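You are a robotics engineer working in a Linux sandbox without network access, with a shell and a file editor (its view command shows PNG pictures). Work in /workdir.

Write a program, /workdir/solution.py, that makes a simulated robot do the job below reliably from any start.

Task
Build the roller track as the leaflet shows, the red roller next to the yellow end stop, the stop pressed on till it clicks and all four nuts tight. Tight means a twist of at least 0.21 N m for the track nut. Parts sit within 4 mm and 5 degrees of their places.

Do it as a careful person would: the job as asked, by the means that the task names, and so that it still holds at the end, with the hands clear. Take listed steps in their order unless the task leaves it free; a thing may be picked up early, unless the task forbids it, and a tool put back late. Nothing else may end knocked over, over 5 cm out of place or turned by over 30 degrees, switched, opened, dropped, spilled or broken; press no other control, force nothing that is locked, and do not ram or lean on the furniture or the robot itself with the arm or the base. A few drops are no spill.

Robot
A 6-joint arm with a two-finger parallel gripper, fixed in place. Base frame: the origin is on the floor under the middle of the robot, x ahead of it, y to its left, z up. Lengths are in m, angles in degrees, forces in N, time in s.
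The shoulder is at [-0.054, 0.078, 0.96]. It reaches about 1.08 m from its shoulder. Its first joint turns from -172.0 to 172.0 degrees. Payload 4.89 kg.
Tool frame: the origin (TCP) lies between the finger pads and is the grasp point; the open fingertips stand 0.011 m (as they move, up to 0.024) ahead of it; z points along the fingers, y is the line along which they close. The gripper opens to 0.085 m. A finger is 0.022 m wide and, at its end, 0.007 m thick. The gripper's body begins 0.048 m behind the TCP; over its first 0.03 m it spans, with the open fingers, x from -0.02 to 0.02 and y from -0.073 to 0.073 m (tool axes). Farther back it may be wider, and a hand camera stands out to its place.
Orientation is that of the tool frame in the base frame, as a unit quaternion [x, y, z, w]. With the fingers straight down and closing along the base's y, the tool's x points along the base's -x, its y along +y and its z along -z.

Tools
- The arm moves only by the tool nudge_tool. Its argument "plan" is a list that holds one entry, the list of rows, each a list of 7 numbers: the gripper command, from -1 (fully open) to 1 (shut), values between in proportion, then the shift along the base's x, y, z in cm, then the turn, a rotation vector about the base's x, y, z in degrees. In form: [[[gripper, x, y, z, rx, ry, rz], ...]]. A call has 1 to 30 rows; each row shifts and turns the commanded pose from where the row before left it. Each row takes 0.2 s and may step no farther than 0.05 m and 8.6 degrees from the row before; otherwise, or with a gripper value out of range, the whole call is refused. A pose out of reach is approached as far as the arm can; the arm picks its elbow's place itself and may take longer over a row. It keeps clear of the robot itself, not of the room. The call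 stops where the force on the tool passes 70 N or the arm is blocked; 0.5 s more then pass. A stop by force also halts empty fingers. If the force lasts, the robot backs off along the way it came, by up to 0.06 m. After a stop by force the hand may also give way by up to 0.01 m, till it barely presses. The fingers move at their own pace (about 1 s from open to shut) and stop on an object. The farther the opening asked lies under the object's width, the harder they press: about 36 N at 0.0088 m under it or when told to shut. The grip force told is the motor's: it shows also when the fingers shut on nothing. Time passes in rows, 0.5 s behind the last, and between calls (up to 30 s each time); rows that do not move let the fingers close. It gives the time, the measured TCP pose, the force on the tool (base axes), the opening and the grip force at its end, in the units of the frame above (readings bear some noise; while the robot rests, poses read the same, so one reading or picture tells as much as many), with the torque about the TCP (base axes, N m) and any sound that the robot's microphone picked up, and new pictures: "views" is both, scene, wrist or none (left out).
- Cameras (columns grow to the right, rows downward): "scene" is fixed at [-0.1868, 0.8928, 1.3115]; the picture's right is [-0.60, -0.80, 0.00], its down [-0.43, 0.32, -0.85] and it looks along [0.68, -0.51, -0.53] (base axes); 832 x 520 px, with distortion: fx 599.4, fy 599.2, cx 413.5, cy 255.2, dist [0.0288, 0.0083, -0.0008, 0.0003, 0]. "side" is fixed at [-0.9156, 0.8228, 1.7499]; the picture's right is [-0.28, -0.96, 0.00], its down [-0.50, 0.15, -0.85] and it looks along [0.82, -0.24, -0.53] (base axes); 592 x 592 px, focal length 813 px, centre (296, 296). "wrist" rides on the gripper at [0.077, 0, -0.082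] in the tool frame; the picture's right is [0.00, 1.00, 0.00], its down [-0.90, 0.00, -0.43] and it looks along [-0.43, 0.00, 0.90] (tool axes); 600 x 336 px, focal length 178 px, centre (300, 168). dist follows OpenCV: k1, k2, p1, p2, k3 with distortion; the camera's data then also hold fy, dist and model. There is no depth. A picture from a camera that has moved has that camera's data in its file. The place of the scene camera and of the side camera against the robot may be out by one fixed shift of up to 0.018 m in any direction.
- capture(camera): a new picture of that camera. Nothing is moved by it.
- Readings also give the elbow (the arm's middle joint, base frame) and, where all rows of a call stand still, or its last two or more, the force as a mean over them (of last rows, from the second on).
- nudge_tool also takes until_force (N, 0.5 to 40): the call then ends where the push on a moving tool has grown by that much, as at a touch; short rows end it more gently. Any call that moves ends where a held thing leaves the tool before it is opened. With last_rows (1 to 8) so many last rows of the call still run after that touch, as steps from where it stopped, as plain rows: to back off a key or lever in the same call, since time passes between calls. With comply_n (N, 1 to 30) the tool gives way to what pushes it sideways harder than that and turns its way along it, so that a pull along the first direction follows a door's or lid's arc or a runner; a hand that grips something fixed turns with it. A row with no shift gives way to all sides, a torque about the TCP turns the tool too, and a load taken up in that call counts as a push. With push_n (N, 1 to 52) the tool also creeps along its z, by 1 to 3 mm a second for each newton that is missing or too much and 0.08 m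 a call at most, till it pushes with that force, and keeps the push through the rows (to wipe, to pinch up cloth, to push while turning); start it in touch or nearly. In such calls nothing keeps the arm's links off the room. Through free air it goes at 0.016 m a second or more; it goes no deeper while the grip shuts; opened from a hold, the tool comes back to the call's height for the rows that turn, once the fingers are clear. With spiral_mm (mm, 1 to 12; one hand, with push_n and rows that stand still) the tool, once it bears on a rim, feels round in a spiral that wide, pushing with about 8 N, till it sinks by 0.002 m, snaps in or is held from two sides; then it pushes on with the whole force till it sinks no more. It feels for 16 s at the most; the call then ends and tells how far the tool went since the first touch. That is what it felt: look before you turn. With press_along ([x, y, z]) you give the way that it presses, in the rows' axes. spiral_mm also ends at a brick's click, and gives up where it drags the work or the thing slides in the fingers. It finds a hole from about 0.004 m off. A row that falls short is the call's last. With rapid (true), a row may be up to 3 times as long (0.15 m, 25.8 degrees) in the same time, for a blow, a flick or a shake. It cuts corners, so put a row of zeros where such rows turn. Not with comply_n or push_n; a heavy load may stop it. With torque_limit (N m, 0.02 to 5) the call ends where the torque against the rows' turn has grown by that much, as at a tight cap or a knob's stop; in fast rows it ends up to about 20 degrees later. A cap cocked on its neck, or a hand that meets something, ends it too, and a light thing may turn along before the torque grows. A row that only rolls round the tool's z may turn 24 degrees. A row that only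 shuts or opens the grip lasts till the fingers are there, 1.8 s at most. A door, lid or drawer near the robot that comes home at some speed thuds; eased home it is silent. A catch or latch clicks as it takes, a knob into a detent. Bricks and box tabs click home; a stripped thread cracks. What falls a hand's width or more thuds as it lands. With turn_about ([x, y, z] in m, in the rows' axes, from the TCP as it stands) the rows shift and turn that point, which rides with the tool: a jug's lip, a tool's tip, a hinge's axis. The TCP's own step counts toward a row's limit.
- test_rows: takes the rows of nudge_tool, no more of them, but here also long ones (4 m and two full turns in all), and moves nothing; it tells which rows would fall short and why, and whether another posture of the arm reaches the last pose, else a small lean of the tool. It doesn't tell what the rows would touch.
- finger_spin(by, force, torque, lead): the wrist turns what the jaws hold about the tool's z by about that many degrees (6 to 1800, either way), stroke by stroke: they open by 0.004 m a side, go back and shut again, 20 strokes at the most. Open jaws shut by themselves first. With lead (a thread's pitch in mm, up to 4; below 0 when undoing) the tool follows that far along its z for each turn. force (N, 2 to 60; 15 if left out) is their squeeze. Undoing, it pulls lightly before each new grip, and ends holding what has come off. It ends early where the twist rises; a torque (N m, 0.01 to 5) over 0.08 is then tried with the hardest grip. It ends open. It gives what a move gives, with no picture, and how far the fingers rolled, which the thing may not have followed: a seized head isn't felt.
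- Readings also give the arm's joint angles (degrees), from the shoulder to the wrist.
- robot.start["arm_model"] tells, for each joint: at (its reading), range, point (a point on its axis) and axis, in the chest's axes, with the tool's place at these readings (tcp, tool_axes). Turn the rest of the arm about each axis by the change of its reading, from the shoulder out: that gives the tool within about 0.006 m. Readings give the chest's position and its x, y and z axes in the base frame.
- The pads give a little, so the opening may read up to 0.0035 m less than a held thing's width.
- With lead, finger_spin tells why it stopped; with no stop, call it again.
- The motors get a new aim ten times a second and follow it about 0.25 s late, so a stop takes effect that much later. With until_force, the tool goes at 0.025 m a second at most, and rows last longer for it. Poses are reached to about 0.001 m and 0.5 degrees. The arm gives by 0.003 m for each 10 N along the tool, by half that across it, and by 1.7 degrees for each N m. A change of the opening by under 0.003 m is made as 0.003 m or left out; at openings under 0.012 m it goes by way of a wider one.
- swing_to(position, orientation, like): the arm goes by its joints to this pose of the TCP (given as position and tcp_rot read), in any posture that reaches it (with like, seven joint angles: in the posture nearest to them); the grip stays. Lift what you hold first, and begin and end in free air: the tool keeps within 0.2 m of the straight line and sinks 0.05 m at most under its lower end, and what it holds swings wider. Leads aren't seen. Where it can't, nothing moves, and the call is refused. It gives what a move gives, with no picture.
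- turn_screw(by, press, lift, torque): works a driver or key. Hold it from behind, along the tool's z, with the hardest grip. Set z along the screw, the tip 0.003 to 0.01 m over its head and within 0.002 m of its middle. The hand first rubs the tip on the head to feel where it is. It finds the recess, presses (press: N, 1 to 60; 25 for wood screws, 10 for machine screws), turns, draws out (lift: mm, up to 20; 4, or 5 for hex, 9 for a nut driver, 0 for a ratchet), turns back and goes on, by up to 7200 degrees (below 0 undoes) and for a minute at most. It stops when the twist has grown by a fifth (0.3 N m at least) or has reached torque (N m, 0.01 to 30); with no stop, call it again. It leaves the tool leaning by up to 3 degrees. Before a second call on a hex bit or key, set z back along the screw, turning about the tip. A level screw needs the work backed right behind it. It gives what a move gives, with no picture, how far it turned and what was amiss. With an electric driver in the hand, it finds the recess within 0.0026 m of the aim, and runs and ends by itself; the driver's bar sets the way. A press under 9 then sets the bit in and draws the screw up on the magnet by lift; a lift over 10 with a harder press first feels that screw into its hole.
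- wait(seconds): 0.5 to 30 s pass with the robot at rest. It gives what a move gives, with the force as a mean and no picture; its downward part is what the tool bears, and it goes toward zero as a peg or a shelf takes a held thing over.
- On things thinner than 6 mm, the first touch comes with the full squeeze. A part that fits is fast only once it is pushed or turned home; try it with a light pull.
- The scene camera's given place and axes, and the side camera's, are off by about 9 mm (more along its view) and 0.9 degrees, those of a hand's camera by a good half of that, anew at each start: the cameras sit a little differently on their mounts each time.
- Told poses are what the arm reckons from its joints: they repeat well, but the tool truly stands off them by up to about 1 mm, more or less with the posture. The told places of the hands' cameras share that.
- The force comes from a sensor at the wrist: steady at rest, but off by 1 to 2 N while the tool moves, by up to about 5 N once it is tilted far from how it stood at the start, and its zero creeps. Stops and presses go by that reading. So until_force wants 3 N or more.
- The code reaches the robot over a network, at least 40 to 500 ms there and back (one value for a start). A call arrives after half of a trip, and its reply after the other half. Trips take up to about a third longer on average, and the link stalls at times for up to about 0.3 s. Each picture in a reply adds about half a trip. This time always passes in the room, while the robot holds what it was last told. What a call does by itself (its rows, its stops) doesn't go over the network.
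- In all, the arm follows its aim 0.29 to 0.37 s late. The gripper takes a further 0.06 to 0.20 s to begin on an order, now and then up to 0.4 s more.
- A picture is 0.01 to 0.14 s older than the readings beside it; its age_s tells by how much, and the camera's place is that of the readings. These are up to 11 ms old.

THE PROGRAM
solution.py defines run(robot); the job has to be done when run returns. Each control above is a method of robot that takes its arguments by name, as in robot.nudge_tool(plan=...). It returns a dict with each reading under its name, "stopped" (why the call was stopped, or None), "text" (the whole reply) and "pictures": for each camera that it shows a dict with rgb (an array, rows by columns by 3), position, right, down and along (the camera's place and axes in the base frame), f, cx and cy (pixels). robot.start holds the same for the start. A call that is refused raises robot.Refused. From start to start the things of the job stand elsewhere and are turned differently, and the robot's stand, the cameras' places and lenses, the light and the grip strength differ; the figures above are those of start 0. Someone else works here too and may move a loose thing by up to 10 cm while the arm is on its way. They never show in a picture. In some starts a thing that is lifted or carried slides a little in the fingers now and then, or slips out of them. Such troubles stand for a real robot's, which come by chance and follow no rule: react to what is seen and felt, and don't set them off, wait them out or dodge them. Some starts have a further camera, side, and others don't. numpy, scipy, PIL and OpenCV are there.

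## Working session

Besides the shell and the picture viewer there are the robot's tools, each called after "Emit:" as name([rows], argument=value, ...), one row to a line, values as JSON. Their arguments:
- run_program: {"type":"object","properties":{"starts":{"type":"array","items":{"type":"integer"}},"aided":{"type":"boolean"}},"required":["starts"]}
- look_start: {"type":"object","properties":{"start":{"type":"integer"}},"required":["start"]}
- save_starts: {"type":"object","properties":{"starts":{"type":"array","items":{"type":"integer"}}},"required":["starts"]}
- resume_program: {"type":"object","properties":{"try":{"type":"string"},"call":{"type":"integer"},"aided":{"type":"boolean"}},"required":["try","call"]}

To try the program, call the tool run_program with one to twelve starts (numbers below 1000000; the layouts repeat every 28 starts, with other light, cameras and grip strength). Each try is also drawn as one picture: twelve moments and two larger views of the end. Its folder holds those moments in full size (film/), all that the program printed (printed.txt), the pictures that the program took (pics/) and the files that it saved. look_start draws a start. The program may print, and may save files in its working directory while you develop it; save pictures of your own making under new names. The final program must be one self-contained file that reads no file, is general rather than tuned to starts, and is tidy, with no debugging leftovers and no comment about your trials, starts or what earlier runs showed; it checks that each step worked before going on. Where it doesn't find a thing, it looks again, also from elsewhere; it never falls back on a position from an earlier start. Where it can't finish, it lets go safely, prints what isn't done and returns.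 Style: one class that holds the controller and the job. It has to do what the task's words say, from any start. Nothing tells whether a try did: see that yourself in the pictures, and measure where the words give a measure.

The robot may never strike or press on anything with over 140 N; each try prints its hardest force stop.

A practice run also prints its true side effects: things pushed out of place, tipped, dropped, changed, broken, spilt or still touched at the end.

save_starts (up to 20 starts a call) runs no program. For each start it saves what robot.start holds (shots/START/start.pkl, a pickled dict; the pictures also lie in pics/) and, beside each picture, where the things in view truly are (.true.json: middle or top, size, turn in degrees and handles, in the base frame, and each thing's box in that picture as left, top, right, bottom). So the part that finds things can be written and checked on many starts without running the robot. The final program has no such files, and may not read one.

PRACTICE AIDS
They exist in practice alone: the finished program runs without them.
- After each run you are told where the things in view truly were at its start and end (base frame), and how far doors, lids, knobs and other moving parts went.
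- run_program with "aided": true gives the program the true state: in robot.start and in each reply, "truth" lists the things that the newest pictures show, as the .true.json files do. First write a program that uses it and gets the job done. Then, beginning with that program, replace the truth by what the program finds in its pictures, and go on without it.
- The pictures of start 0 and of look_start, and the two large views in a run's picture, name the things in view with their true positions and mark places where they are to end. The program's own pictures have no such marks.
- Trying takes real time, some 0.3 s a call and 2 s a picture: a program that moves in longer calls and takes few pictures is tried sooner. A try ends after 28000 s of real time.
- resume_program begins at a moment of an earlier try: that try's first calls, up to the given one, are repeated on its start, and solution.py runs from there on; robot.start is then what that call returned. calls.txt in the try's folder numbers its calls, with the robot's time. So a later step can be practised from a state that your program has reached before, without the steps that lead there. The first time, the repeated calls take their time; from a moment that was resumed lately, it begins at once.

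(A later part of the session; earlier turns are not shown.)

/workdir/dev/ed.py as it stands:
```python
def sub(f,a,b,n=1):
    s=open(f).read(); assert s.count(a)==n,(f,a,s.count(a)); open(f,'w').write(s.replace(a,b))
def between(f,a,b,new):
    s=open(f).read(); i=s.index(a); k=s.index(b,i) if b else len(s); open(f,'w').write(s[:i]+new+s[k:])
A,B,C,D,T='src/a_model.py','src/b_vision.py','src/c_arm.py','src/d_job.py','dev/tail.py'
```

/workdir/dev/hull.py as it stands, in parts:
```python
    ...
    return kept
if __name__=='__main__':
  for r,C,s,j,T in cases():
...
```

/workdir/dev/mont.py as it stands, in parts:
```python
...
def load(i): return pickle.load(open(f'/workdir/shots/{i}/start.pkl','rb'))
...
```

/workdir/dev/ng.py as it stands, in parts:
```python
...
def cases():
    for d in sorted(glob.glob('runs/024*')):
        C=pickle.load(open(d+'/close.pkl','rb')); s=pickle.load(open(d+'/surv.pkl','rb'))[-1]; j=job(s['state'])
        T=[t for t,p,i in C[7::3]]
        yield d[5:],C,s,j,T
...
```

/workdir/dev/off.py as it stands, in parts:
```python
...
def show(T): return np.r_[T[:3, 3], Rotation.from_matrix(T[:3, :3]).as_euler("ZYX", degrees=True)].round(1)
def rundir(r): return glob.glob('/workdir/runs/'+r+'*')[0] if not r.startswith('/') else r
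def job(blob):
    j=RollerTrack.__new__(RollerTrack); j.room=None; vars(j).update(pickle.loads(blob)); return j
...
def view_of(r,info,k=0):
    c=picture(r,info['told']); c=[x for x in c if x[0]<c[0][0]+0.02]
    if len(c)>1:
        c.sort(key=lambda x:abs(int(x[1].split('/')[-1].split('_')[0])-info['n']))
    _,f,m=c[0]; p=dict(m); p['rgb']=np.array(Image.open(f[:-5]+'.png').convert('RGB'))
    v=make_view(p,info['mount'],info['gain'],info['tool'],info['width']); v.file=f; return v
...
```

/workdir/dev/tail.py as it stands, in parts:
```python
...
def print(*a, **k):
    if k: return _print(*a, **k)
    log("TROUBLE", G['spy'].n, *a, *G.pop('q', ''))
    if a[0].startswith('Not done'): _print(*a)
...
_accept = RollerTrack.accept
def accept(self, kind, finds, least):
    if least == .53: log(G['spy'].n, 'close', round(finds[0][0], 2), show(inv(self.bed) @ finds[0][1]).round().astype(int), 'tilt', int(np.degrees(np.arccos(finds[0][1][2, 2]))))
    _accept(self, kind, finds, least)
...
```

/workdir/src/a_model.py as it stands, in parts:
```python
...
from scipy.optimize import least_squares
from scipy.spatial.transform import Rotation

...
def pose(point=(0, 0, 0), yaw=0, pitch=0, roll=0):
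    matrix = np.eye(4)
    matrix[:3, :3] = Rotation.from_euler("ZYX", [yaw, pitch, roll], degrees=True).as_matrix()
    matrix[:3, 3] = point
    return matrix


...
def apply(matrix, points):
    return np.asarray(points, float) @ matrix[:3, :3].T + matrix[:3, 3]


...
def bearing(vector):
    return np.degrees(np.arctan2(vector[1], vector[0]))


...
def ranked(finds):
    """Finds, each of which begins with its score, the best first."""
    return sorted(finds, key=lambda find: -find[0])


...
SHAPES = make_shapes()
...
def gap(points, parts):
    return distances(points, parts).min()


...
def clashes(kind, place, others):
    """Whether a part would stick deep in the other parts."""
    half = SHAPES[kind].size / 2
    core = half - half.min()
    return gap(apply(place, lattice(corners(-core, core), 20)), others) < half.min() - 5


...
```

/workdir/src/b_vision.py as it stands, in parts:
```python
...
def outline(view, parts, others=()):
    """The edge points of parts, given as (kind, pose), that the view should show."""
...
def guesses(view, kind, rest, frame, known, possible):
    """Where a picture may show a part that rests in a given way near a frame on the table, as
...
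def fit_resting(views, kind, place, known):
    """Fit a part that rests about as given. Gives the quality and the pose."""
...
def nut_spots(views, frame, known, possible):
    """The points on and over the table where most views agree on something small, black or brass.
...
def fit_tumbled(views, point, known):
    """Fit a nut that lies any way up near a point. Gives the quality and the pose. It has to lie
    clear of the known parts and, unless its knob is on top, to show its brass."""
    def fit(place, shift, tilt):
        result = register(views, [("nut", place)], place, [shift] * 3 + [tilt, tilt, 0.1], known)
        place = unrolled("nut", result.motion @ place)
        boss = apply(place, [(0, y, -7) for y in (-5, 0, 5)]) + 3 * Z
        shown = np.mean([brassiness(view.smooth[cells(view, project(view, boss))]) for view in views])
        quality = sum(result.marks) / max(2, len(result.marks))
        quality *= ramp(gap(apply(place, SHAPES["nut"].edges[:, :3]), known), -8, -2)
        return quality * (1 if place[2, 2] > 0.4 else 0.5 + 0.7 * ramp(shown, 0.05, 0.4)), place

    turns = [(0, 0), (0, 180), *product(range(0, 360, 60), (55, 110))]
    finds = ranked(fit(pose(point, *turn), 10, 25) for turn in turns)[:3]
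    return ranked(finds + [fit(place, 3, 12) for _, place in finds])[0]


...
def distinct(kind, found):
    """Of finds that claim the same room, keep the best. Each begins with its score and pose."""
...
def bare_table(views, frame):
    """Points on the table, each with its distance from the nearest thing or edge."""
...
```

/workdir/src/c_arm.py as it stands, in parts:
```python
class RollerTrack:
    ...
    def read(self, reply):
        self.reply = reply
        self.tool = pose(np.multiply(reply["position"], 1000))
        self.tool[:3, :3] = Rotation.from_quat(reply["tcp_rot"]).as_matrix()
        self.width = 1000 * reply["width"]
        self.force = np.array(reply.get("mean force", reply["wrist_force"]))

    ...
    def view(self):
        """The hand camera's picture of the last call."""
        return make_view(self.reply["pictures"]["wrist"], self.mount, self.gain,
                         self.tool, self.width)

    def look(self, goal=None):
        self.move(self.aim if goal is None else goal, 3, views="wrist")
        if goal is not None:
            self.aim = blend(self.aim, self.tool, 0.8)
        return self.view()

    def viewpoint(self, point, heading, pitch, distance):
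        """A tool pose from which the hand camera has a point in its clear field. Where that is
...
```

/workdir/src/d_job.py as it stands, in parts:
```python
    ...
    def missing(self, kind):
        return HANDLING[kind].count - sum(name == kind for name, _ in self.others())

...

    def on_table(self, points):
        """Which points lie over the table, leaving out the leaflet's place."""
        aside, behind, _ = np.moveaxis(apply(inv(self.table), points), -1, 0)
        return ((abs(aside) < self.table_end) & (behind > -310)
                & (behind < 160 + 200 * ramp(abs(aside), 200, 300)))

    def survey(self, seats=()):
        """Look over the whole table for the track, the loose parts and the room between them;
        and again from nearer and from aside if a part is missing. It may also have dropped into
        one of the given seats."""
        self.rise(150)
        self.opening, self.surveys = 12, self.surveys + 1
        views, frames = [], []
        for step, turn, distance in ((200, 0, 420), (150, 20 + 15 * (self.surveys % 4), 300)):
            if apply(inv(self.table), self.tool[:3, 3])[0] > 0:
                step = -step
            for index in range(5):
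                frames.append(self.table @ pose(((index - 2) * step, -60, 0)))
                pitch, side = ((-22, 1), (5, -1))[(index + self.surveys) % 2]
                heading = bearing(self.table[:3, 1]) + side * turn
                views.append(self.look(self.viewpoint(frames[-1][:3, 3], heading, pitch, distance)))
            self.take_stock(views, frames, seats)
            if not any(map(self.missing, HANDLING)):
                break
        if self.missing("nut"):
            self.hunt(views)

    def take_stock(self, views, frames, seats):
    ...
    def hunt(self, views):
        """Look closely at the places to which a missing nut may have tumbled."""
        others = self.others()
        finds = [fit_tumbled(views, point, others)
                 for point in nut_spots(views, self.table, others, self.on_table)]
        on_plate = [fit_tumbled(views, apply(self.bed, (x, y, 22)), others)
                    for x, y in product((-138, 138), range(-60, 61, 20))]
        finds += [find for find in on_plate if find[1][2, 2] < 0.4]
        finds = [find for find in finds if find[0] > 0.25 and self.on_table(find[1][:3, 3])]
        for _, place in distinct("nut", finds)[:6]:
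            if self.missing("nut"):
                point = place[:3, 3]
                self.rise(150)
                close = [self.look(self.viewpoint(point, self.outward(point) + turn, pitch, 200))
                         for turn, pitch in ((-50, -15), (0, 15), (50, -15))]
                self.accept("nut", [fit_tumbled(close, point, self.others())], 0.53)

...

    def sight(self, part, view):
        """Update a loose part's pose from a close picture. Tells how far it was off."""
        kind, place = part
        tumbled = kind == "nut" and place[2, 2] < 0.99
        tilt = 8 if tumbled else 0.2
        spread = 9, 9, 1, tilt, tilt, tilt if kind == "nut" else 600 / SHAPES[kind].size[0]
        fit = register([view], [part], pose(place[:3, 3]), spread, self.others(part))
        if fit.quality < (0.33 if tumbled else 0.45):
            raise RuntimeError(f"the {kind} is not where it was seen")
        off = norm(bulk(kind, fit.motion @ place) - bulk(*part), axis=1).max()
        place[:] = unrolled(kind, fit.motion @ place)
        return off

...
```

View /workdir/v/a.png

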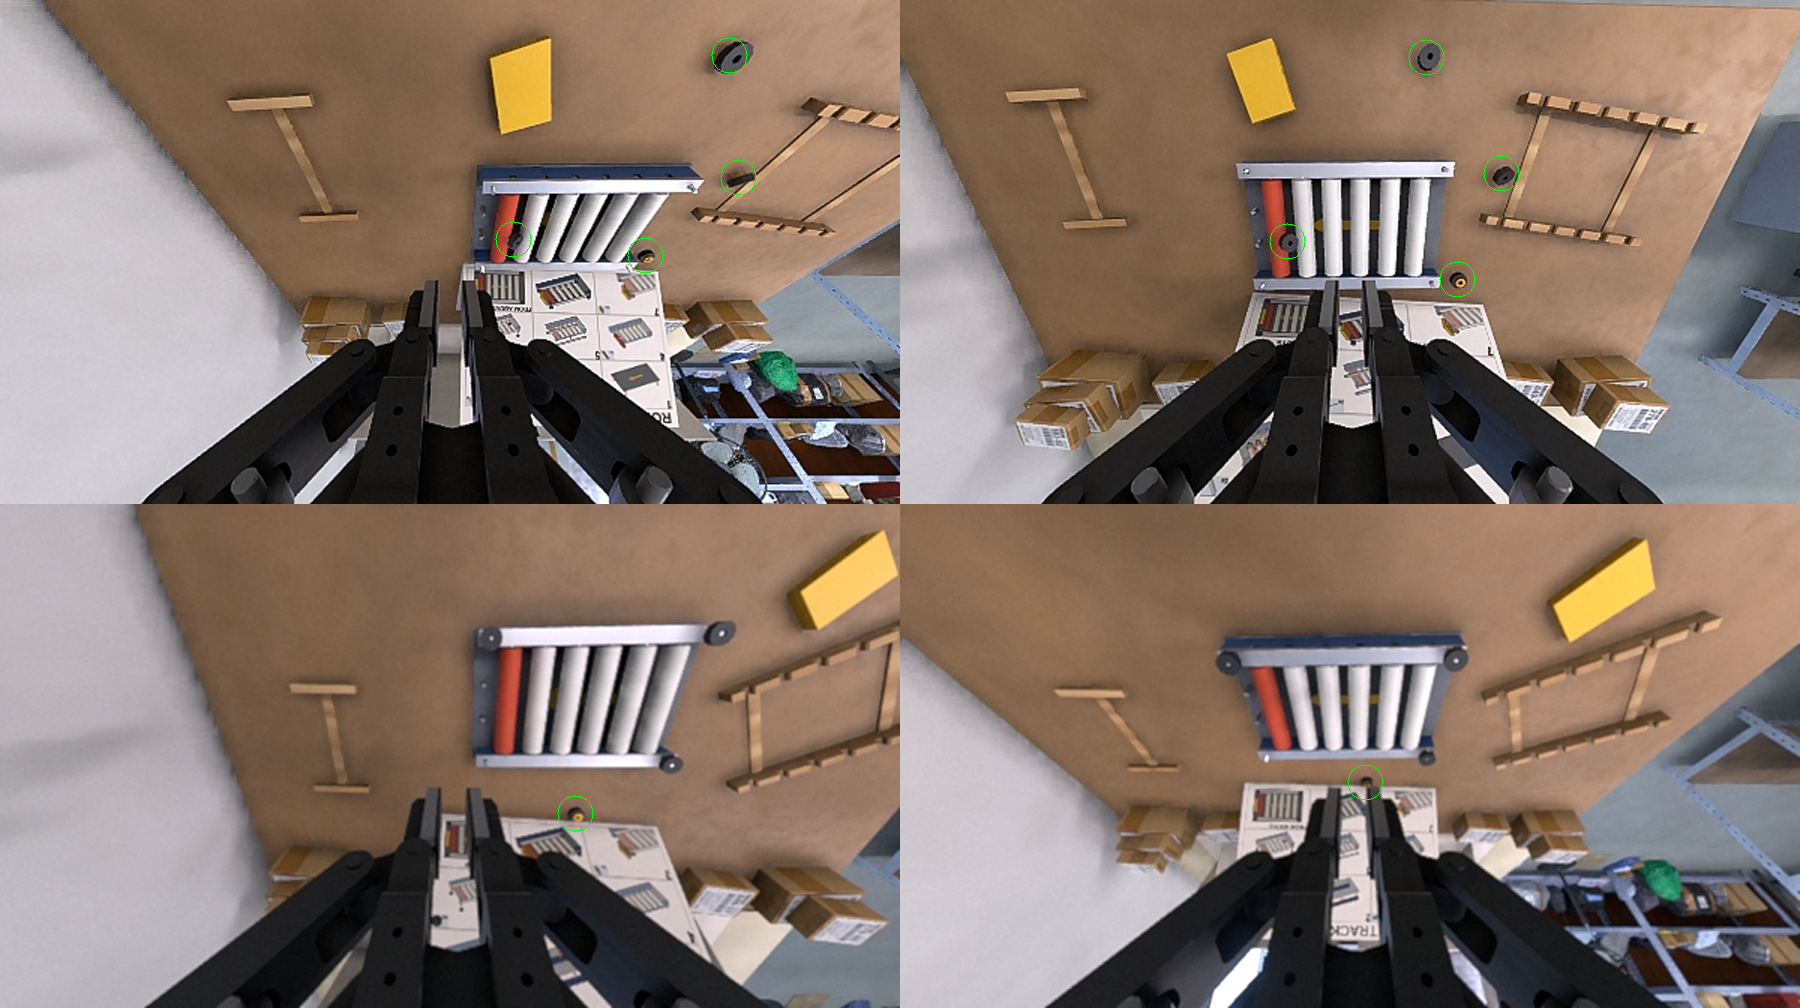

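```bash
cd /workdir && python - <<'E'
exec(open('/workdir/dev/off.py').read())
for r,n in (('025_start140',292),('025_start141',337),('025_start142',371),('025_start141',515)):
    s=[s for s in pickle.load(open(rundir(r)+'/surv.pkl','rb')) if s['n']<=n][-1]; j=job(s['state']); views=[view_of(r,i) for i in s['views']]
    T={tuple(np.round(t['centre'],2)):t for i in s['views'] for t in i['truth'] or [] if t['name']=='track nut' and t['centre'][2]<.76}
    others=[p for p in j.others() if p[0]!='nut' or p[1][2,3]>785]
    print(r,n,'table z',j.table[2,3].round(1),[apply(inv(j.table),p[:3,3]).round().tolist() for k,p in j.loose if k=='nut'])
    G=distinct('nut',[g for v,f in zip(views,s['frames']) for g in guesses(v,'nut',(8,0,0),f,others,j.on_table)])
    S=nut_spots(views,j.table,others,lambda p: np.ones(p.shape[:-1]))
    for t in T.values():
        c=np.multiply(t['centre'],1000); g=[g[1] for g in G if norm(g[1][:3,3]-c)<12]
        print('  ',apply(inv(j.table),c).round(),t['tilt'],'spot',[k for k,p in enumerate(S) if norm((p-c)[:2])<15],end=' ')
        if g: q,p=fit_resting(views,'nut',g[0],others); print('resting',round(q,2),show(inv(j.table)@p),end=' ')
        q,p=fit_tumbled(views,c,others); print('tumbled',round(q,2),show(inv(j.table)@p))
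E
```

```text
025_start140 292 table z 740.0 [[-107.0, -228.0, 9.0], [-235.0, -78.0, 8.0]]
   [-234.  -79.   11.] 37 spot [2] resting 0.81 [-234.9  -77.9    8.4  130.     0.     0. ] tumbled 0.68 [-234.4  -79.2   12.1  116.1   37.     0. ]
   [-106. -229.    8.] 0 spot [1] resting 0.9 [-107.2 -228.3    9.1  -66.2    0.     0. ] tumbled 0.75 [-107.2 -228.2    9.2  -74.7    0.8    0. ]
   [-194.  101.    8.] 180 spot [] resting 0.24 [-190.3   96.8    8.2 -166.3    0.     0. ] tumbled 0.34 [-194.3  101.     7.1  109.4   38.   180. ]
025_start141 337 table z 740.0 [[-202.0, -256.0, 9.0], [-53.0, -201.0, 9.0]]
   [-33. 165.   8.] 180 spot [] tumbled 0.31 [-33.1 170.2  -0.6 -76.7  27.6   0. ]
   [-202. -256.    8.] 0 spot [1] resting 0.98 [-201.9 -256.     8.9  178.8    0.     0. ] tumbled 0.9 [-201.8 -256.     9.   114.3    0.2   -0. ]
   [-246. -139.    8.] 180 spot [10] resting 0.4 [-240.  -140.5    8.2  -25.7    0.     0. ] tumbled 0.41 [-242.  -139.6   11.5  167.6   31.1  180. ]
   [ -53. -200.    8.] 0 spot [0] resting 0.99 [ -53.1 -200.5    9.   -75.6    0.     0. ] tumbled 0.94 [ -53.1 -200.5    9.   -72.5    0.7    0. ]
025_start142 371 table z 740.5 [[6.0, -234.0, 9.0]]
   [250.  28.   7.] 180 spot [12] resting 0.4 [ 251.2   27.3    5.2 -110.     0.     0. ] tumbled 0.41 [ 251.6   27.8    9.    54.5    1.  -180. ]
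   [-132.   75.    7.] 180 spot [] tumbled 0.36 [-129.    74.8    1.4  167.9   31.6    0. ]
   [   5. -233.    7.] 0 spot [0] resting 0.94 [   5.8 -233.6    8.5  101.8    0.     0. ] tumbled 0.87 [   5.8 -233.6    8.6  -32.     0.3   -0. ]
   [-180.  -96.    7.] 180 spot [11] resting 0.39 [-178.7  -95.3    5.1   12.7    0.     0. ] tumbled 0.43 [-178.7  -95.3    8.6  174.6    1.4  180. ]
025_start141 515 table z 740.0 []
   [-33. 165.   8.] 180 spot [] tumbled 0.3 [-34.1 168.5   2.6 -71.9  27.7 180. ]
```

```bash
cd /workdir && python - <<'E'
exec(open('dev/ed.py').read())
sub(A,'from scipy.spatial.transform import Rotation','from scipy.spatial import KDTree\nfrom scipy.spatial.transform import Rotation')
between(D,'    def on_table(','    def survey(','''    def on_table(self, points):
        """Which points lie over the table. At its back, where the leaflet stands, they have to be
        next to bare table."""
        aside, behind, _ = np.moveaxis(apply(inv(self.table), points), -1, 0)
        bare = KDTree(self.room[0][self.room[1] > 6, :2])
        near = bare.query(points[..., :2], distance_upper_bound=32)[0] < np.inf
        return (abs(aside) < self.table_end - 12) & (behind > -310) & ((behind < 125) | near)

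''')
between(D,'        for step, turn, distance in ((200','            self.take_stock(','''        for step, stagger, turn, distance in ((200, 0, 0, 420),
                                              (150, 90, 20 + 15 * (self.surveys % 4), 290)):
            if apply(inv(self.table), self.tool[:3, 3])[0] > 0:
                step = -step
            for index in range(5):
                pitch, side = ((-22, 1), (5, -1))[(index + self.surveys) % 2]
                frames.append(self.table @ pose(((index - 2) * step, -60 - side * stagger, 0)))
                heading = bearing(self.table[:3, 1]) + side * turn
                views.append(self.look(self.viewpoint(frames[-1][:3, 3], heading, pitch, distance)))
''')
sub(D,'''        finds = [find for find in finds if find[0] > 0.25 and self.on_table(find[1][:3, 3])]
        for _, place in distinct("nut", finds)[:6]:
''','''        finds = [find for find in finds if find[0] > 0.25 and self.may_lie("nut", find[1])]
        for _, place in distinct("nut", finds)[:6]:
''')
between(D,'    def accept(','    def sight(','''    def may_lie(self, kind, place):
        """Whether a part can be at a pose: over the table and clear of all that is known."""
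        lowest = apply(place, SHAPES[kind].edges[:, :3])[:, 2].min() - self.table[2, 3]
        return lowest > -6 and self.on_table(place[:3, 3]) and not clashes(kind, place, self.others())

    def accept(self, kind, finds, least):
        """Count the best finds of a kind as loose parts, as far as such parts are missing."""
        for quality, place in ranked(finds):
            if quality > least and self.missing(kind) and self.may_lie(kind, place):
                self.loose.append((kind, place))

''')
sub(B,'''    turns = [(0, 0), (0, 180), *product''','''    def remoteness(view):
        shown = len(outline(view, [("nut", pose(point))], known).points) > 16
        return norm(view.camera[:3, 3] - point) * (1 if shown else 10)

    views = sorted(views, key=remoteness)[:4]
    turns = [(0, 0), (0, 180), *product''')
E
cat > dev/tum.py <<'E'
exec(open('/workdir/dev/off.py').read())
from multiprocessing import Pool
def cases():
    for d in sorted(glob.glob('runs/024*'))+sorted(glob.glob('runs/025*')):
        S=[s for s in pickle.load(open(d+'/surv.pkl','rb')) if len(s['views'])==10 or '024' in d]
        for s in ([S[-1]] if '024' in d else S[:1]+S[-1:][:len(S)>2]): yield d[5:],s
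def work(case):
    r,s=case; j=job(s['state'])
    T=list({tuple(np.round(t['centre'],2)):t for i in s['views'] for t in i['truth'] or [] if t['name']=='track nut'}.values())
    if not T: return ''
    views=[view_of(r,i) for i in s['views']]; j.room=bare_table(views,j.table)
    j.loose=[p for p in j.loose if p[0]!='nut']; others=j.others(); t0=time.time()
    T=[t for t in T if gap(np.multiply([t['centre']],1000),[o for o in others if o[0]=='nut'])>0]
    P=nut_spots(views,j.table,others,j.on_table)
    F=[fit_tumbled(views,p,others) for p in P]; o=r+f" {s['n']} {time.time()-t0:.0f}s"
    F=distinct('nut',[f for f in F if f[0]>.25 and j.may_lie('nut',f[1])]); seen=[]
    for q,p in F[:7]:
        k=[t for t in T if norm(p[:3,3]-np.multiply(t['centre'],1000))<14]; seen+=k
        o+=f" {q:.2f}"+(f"(t{k[0]['tilt']})" if k else f"{apply(inv(j.table),p[:3,3]).round().astype(int).tolist()}".replace(' ',''))
    for t in T:
        c=np.multiply(t['centre'],1000)
        if t not in seen: o+=f"\n     MISS t{t['tilt']} {apply(inv(j.table),c).round()} on_table {j.on_table(c)} spot {[k for k,p in enumerate(P) if norm((p-c)[:2])<15]} q{fit_tumbled(views,c,others)[0]:.2f}"
    return o
if __name__=='__main__':
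    with Pool(2) as P:
        for o in P.imap(work,list(cases())):
            if o: print(o,flush=True)
E
OMP_NUM_THREADS=1 python dev/tum.py
```

```text
024_start132 381 35s 0.81(t0) 0.81(t0) 0.68(t54) 0.50[-35,202,19] 0.35[85,190,23] 0.33[-58,205,39]
     MISS t90 [ -12. -113.   23.] on_table True spot [] q0.35
024_start133 334 37s 0.86(t0) 0.79(t0) 0.60[30,224,38] 0.59[81,220,21] 0.56(t110) 0.55(t180) 0.46[581,312,20]
024_start134 306 37s 0.63(t90) 0.60(t41) 0.45[5,192,19] 0.43[121,193,22] 0.42[69,199,39] 0.40(t180) 0.34[-16,199,46]
     MISS t120 [96. 22. 41.] on_table True spot [] q0.61
024_start136 296 34s 0.77(t1) 0.68(t14) 0.54[-23,173,19] 0.51(t38) 0.40[-50,176,43] 0.35(t119) 0.30[-28,64,38]
024_start137 364 37s 0.83(t4) 0.76(t41) 0.71(t52) 0.47[120,146,22] 0.39[197,145,22] 0.37[2,152,19]
     MISS t90 [ 126. -135.   22.] on_table True spot [] q0.81
024_start138 292 32s 0.85(t0) 0.84(t0) 0.62(t36) 0.59(t180) 0.37[-98,61,38] 0.36[147,-102,25] 0.34[-50,63,36]
025_start140 292 36s 0.80(t37) 0.77(t0) 0.63(t40)
     MISS t180 [-194.  101.    8.] on_table True spot [] q0.36
025_start140 787 35s 0.41[583,264,19]
     MISS t180 [-194.  101.    8.] on_table True spot [] q0.35
025_start141 337 34s 0.97(t0) 0.93(t0) 0.57[21,206,17] 0.55[1,195,20] 0.54[68,196,38] 0.49(t180) 0.37[120,187,20]
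     MISS t180 [-33. 165.   8.] on_table True spot [] q0.42
025_start141 709 36s 0.52[1,195,20] 0.47[66,197,38] 0.39[197,184,22] 0.39[119,184,24] 0.29[-3,181,32]
     MISS t180 [-33. 165.   8.] on_table True spot [] q0.36
025_start142 331 38s 0.90(t0) 0.75(t51) 0.55[50,198,40] 0.52[-16,200,18] 0.49(t180) 0.38[100,191,27] 0.35[179,180,23]
     MISS t180 [-132.   75.    7.] on_table True spot [] q0.41
025_start142 698 38s 0.73(t90) 0.44[178,184,21] 0.44[-40,207,42] 0.43[-17,203,16] 0.42[103,189,21] 0.30[48,200,40]
025_start143 294 36s 0.87(t0) 0.76(t0) 0.72(t0) 0.69(t55) 0.47[-45,202,19] 0.42[-31,205,18] 0.34[159,145,18]
025_start143 546 35s 0.71(t0) 0.53[-43,199,20] 0.48[70,168,22] 0.45[20,187,40] 0.42[-23,200,22] 0.28[7,64,38] 0.27[53,-8,21]
025_start144 354 31s 0.87(t7) 0.84(t0) 0.63(t0) 0.59(t54) 0.47[-26,183,19] 0.42[170,176,19] 0.35[94,177,23]
```

```bash
cd /workdir && wc -l src/*.py && cat mk.sh && cat src/a_model.py
```

```text
  259 src/a_model.py
  532 src/b_vision.py
  247 src/c_arm.py
  684 src/d_job.py
 1722 total
# mk.sh [RUN CALL [recover]]
cd /workdir; cat src/a_model.py src/b_vision.py src/c_arm.py src/d_job.py dev/tail.py > solution.py
if [ -n "$1" ]; then python - "$@" <<'PY'
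import sys,pickle,glob,zlib,base64
d=glob.glob('runs/'+sys.argv[1]+'*')[0];n=int(sys.argv[2]);b=pickle.load(open(d+'/states.pkl','rb'))[n]
s=open('solution.py').read().replace('#RESUME#',f"import zlib, base64\nRESUME = ({n}, zlib.decompress(base64.b64decode({base64.b64encode(zlib.compress(b))!r})), {len(sys.argv)>3})")
open('solution.py','w').write(s);print(d)
PY
fi
sed -i "s/^#OPTIONS#/$OPT/" solution.py; python -m py_compile solution.py && wc -l solution.py
"""Build the roller track: rails, rollers, keeper bars, nuts and end stop.

Lengths are in mm and angles in degrees. A pose is a 4 x 4 matrix in the base frame. The bed's
frame lies on the table under its middle, x along the arrow. A part's frame lies in its middle,
x along its length and z up as it is built in; the fingers close along its y.
"""
from contextlib import suppress
from itertools import product
from types import SimpleNamespace

import cv2
import numpy as np
from numpy.linalg import inv, norm
from scipy.optimize import least_squares
from scipy.spatial import KDTree
from scipy.spatial.transform import Rotation

X, Y, Z = np.eye(3)
DOWN = np.diag([-1.0, 1.0, -1.0, 1.0])
COLOURS = ("grey", "yellow", "blue", "red", "white", "steel", "black")
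BED_RGB = np.array([112.0, 114.0, 128.0])
ARROW = np.array([(-60, -8), (18, -8), (18, -23), (61, 0), (18, 23), (18, 8), (-60, 8)], float)
STUD_X, STUD_Y, STUD_TOP = 136, 88, 58
PEG_X, PEG_Y, PEG_TOP = 141, 26, 30
TRIES = 12
FLIP = 55
SLOTS = 43 * (np.arange(6) - 2.5)


def pose(point=(0, 0, 0), yaw=0, pitch=0, roll=0):
    matrix = np.eye(4)
    matrix[:3, :3] = Rotation.from_euler("ZYX", [yaw, pitch, roll], degrees=True).as_matrix()
    matrix[:3, 3] = point
    return matrix


def twist(step):
    """The pose made of a shift and a rotation vector."""
    matrix = np.eye(4)
    matrix[:3, :3] = Rotation.from_rotvec(step[3:], degrees=True).as_matrix()
    matrix[:3, 3] = step[:3]
    return matrix


def apply(matrix, points):
    return np.asarray(points, float) @ matrix[:3, :3].T + matrix[:3, 3]


def turn_between(start, end):
    return Rotation.from_matrix(end[:3, :3] @ start[:3, :3].T).as_rotvec(degrees=True)


def blend(start, end, share):
    place = twist(np.r_[0, 0, 0, share * turn_between(start, end)]) @ start
    place[:3, 3] = (start + share * (end - start))[:3, 3]
    return place


def bearing(vector):
    return np.degrees(np.arctan2(vector[1], vector[0]))


def toward(angle):
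    return np.array([np.cos(np.radians(angle)), np.sin(np.radians(angle)), 0.0])


def wrap(angle):
    return (angle + 180) % 360 - 180


def ramp(value, zero, one):
    return np.clip((value - zero) / (one - zero), 0, 1)


def ranked(finds):
    """Finds, each of which begins with its score, the best first."""
    return sorted(finds, key=lambda find: -find[0])


def fingertip(opening):
    """How far the fingertips stand ahead of the TCP; they swing on 57 mm links."""
    return np.sqrt(57.15 ** 2 - (opening / 2 - 5.7) ** 2) - 32.7


def corners(low, high):
    return np.array(list(product(*zip(low, high))), float)


def edge_rows(points, first, second, first_width, second_width, colour):
    """Points on an edge, each with the normals and the widths of the two faces that meet there."""
    rows = np.zeros((len(points), 12))
    rows[:, :3], rows[:, 3:6], rows[:, 6:9] = points, first, second
    rows[:, 9:] = first_width, second_width, COLOURS.index(colour)
    return rows


def line_edge(start, end, *faces):
    count = int(max(4, norm(np.subtract(end, start)) / 7))
    return edge_rows(np.linspace(start, end, count + 2)[1:-1], *faces)


def ring_edge(centre, axis, radius, depth, colour, hole=False):
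    angles = np.linspace(0, 2 * np.pi, 12 if hole else 24, endpoint=False)[:, None]
    radial = np.cos(angles) * Y + np.sin(angles) * np.cross(axis, Y)
    return edge_rows(centre + radius * radial, axis, -radial if hole else radial,
                     6 if hole else radius, depth, colour)


def box_edges(size, colour, centre=(0, 0, 0)):
    axes, rows = np.eye(3), []
    for k, a, b in product(range(3), (-1, 1), (-1, 1)):
        i, j = (k + 1) % 3, (k + 2) % 3
        middle = centre + (a * axes[i] + b * axes[j]) * size / 2
        half = axes[k] * size / 2
        rows.append(line_edge(middle - half, middle + half, a * axes[i], b * axes[j],
                              size[j], size[i], colour))
    return np.vstack(rows)


def make_shapes():
    """For each kind of part: its size, colour and edges; the ways it can rest, each as the height
    of its middle, its pitch and its roll; and if it is round, its axis and its barrel's ends."""
    shapes = {}

    def add(kind, size, colour, edges, rests, axis=None, barrel=None):
        shapes[kind] = SimpleNamespace(size=np.array(size, float), colour=colour, rests=rests,
                                       edges=np.vstack(edges), axis=axis, barrel=barrel)

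    def holes(height, colour):
        return [ring_edge((x, 0, height), Z, 3.6, 0, colour, True) for x in (-STUD_X, STUD_X)]

    arrow = []
    for start, end in zip(ARROW, np.roll(ARROW, -1, axis=0)):
        outward = toward(bearing(end - start) - 90)
        arrow.append(line_edge([*start, 8], [*end, 8], Z, outward, 16, 0, "yellow"))
    add("bed", (310, 200, 16), "grey", [box_edges((310, 200, 8), "grey", 4 * Z), *arrow], [])

    rail = box_edges((300, 20, 30), "blue")
    in_slot = (abs(rail[:, :1] - SLOTS).min(axis=1) < 8) & (rail[:, 2] > 14)
    lips = []
    for x, side in product(SLOTS, (X, -X)):
        lip, foot = x * X + 6.5 * side + 15 * Z, x * X + 4.5 * side + 13 * Z
        lips += [line_edge(lip - 10 * Y, lip + 10 * Y, side + 0.2 * Z, -side, 30, 0, "blue"),
                 line_edge(foot - 10 * Y, foot + 10 * Y, -side, Z, 8, 0, "blue")]
    add("rail", (300, 20, 30), "blue", [rail[~in_slot], *lips, *holes(15, "blue")],
        [(15, 0, 0), (10, 0, 90)])
    add("bar", (300, 20, 6), "steel", [box_edges((300, 20, 6), "steel"), *holes(3, "steel")],
        [(15, 0, 0)])
    for kind, colour in (("roller", "white"), ("red roller", "red")):
        ends = [ring_edge(77 * axis, axis, 12.5, 154, colour) for axis in (X, -X)]
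        add(kind, (154, 28, 28), colour, ends, [(20, 0, 0)], X, (-75, 75))
    knob = [ring_edge(8 * Z, Z, 13.6, 11, "black"), ring_edge(8 * Z, Z, 3.75, 0, "black", True),
            ring_edge(-3 * Z, -Z, 13.6, 11, "black")]
    boss = [ring_edge(-8 * Z, -Z, 8, 0, "yellow"), ring_edge(-8 * Z, -Z, 4, 0, "yellow", True)]
    add("nut", (27.6, 27.6, 16), "black", knob + boss, [(8, 0, 0)], Z, (-2, 7.5))
    add("stop", (84, 18, 62), "yellow", [box_edges((84, 18, 62), "yellow")],
        [(9, 0, 90), (42, 90, 0), (31, 0, 0)])
    shapes["pin"] = SimpleNamespace(size=np.array([8.0, 8.0, 60.0]), axis=Z)
    return shapes


SHAPES = make_shapes()
STUDS = list(product((-STUD_X, STUD_X), (-STUD_Y, STUD_Y)))
PINS = ([pose((x, y, STUD_TOP - 30)) for x, y in STUDS]
        + [pose((PEG_X, y, PEG_TOP - 30)) for y in (-PEG_Y, PEG_Y)])

# For each kind of part: how many there are; how far under its top and how far from its middle the
# fingertips may take it; and how high over its seat it meets the track, can catch on a stud's
# tip or shoulder, and may be let go.
HANDLING = {
    kind: SimpleNamespace(count=count, depths=depths, offsets=offsets,
                          entry=entry, catches=catches, slack=slack)
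    for kind, count, depths, offsets, entry, catches, slack in (
        ("rail", 2, (18, 12), (0, 25, 50), 50, (50, 37), 4),
        ("roller", 5, (22, 18), (0, 20, 40), 20, (), 4),
        ("red roller", 1, (22, 18), (0, 20, 40), 20, (), 4),
        ("bar", 2, (9.5, 6), (43, 0, 86), 20, (20, 7), 13),
        ("nut", 4, (11, 8), (0,), 14, (), 10),
        ("stop", 1, (19, 12), (0, 18), 22, (22,), 6))}


def distances(points, parts):
    """How far each point is from the nearest of parts, given as (kind, pose); below 0 inside."""
    least = np.full(len(points), np.inf)
    for kind, place in parts:
        shape, local = SHAPES[kind], abs(apply(inv(place), points))
        over = local - shape.size / 2
        if shape.axis is not None:
            radial = norm(local * (1 - shape.axis), axis=1) - shape.size[1] / 2
            over = np.c_[over @ shape.axis, radial]
        least = np.minimum(least, norm(over.clip(0), axis=1) + over.max(1).clip(max=0))
    return least


def gap(points, parts):
    return distances(points, parts).min()


def lattice(box, count):
    """Points on the lines between a box's corners."""
    first, second = np.triu_indices(len(box), 1)
    return np.linspace(box[first], box[second], count).reshape(-1, 3)


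def bulk(kind, place):
    half = SHAPES[kind].size / 2
    return apply(place, lattice(corners(-half, half), 12))


def footing(kind, place):
    """A part's frame as it lies, with z upward and y the way to grip it; and its size in those axes."""
    shape, up = SHAPES[kind], np.argmax(abs(place[2, :3]))
    along, across = sorted({0, 1, 2} - {up},
                           key=lambda axis: -shape.size[axis] if shape.axis is None else axis == 1)
    frame = place.copy()
    frame[:3, 0], frame[:3, 2] = place[:3, along], place[:3, up] * np.sign(place[2, up])
    frame[:3, 1] = np.cross(frame[:3, 2], frame[:3, 0])
    return frame, shape.size[[along, across, up]]


def unrolled(kind, place):
    """The pose of a round part, turned about its axis till its y lies level."""
    axis = SHAPES[kind].axis
    if axis is None:
        return place
    x, y, z = place[:3, :3] @ axis
    pitch = np.arctan2(-z, np.hypot(x, y)) if axis[0] else np.arctan2(np.hypot(x, y), z)
    return pose(place[:3, 3], bearing((x, y)), np.degrees(pitch))


def clashes(kind, place, others):
    """Whether a part would stick deep in the other parts."""
    half = SHAPES[kind].size / 2
    core = half - half.min()
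    return gap(apply(place, lattice(corners(-core, core), 20)), others) < half.min() - 5


def squared(place, axis):
    """The pose, turned about its own origin till its nearest axis lies along the given one."""
    shares = axis @ place[:3, :3]
    nearest = np.argmax(abs(shares))
    turn = np.cross(place[:3, nearest] * np.sign(shares[nearest]), axis)
    turn *= np.degrees(np.arcsin(min(norm(turn), 1))) / (norm(turn) + 1e-12)
    result = twist(np.r_[0, 0, 0, turn]) @ place
    result[:3, 3] = place[:3, 3]
    return result


def centred(kind, grip):
    """A part's pose in the tool frame, as the flat fingers force it to be."""
    axis = SHAPES[kind].axis
    if axis is None:
        result = squared(grip, Y)
    else:
        x, _, z = grip[:3, :3] @ axis
        pitch = 180 + wrap(2 * bearing((x, -z))) / 2 if axis[0] else bearing((z, x))
        result = pose(grip[:3, 3], 0, pitch)
    result[1, 3] = 0
    return result
```

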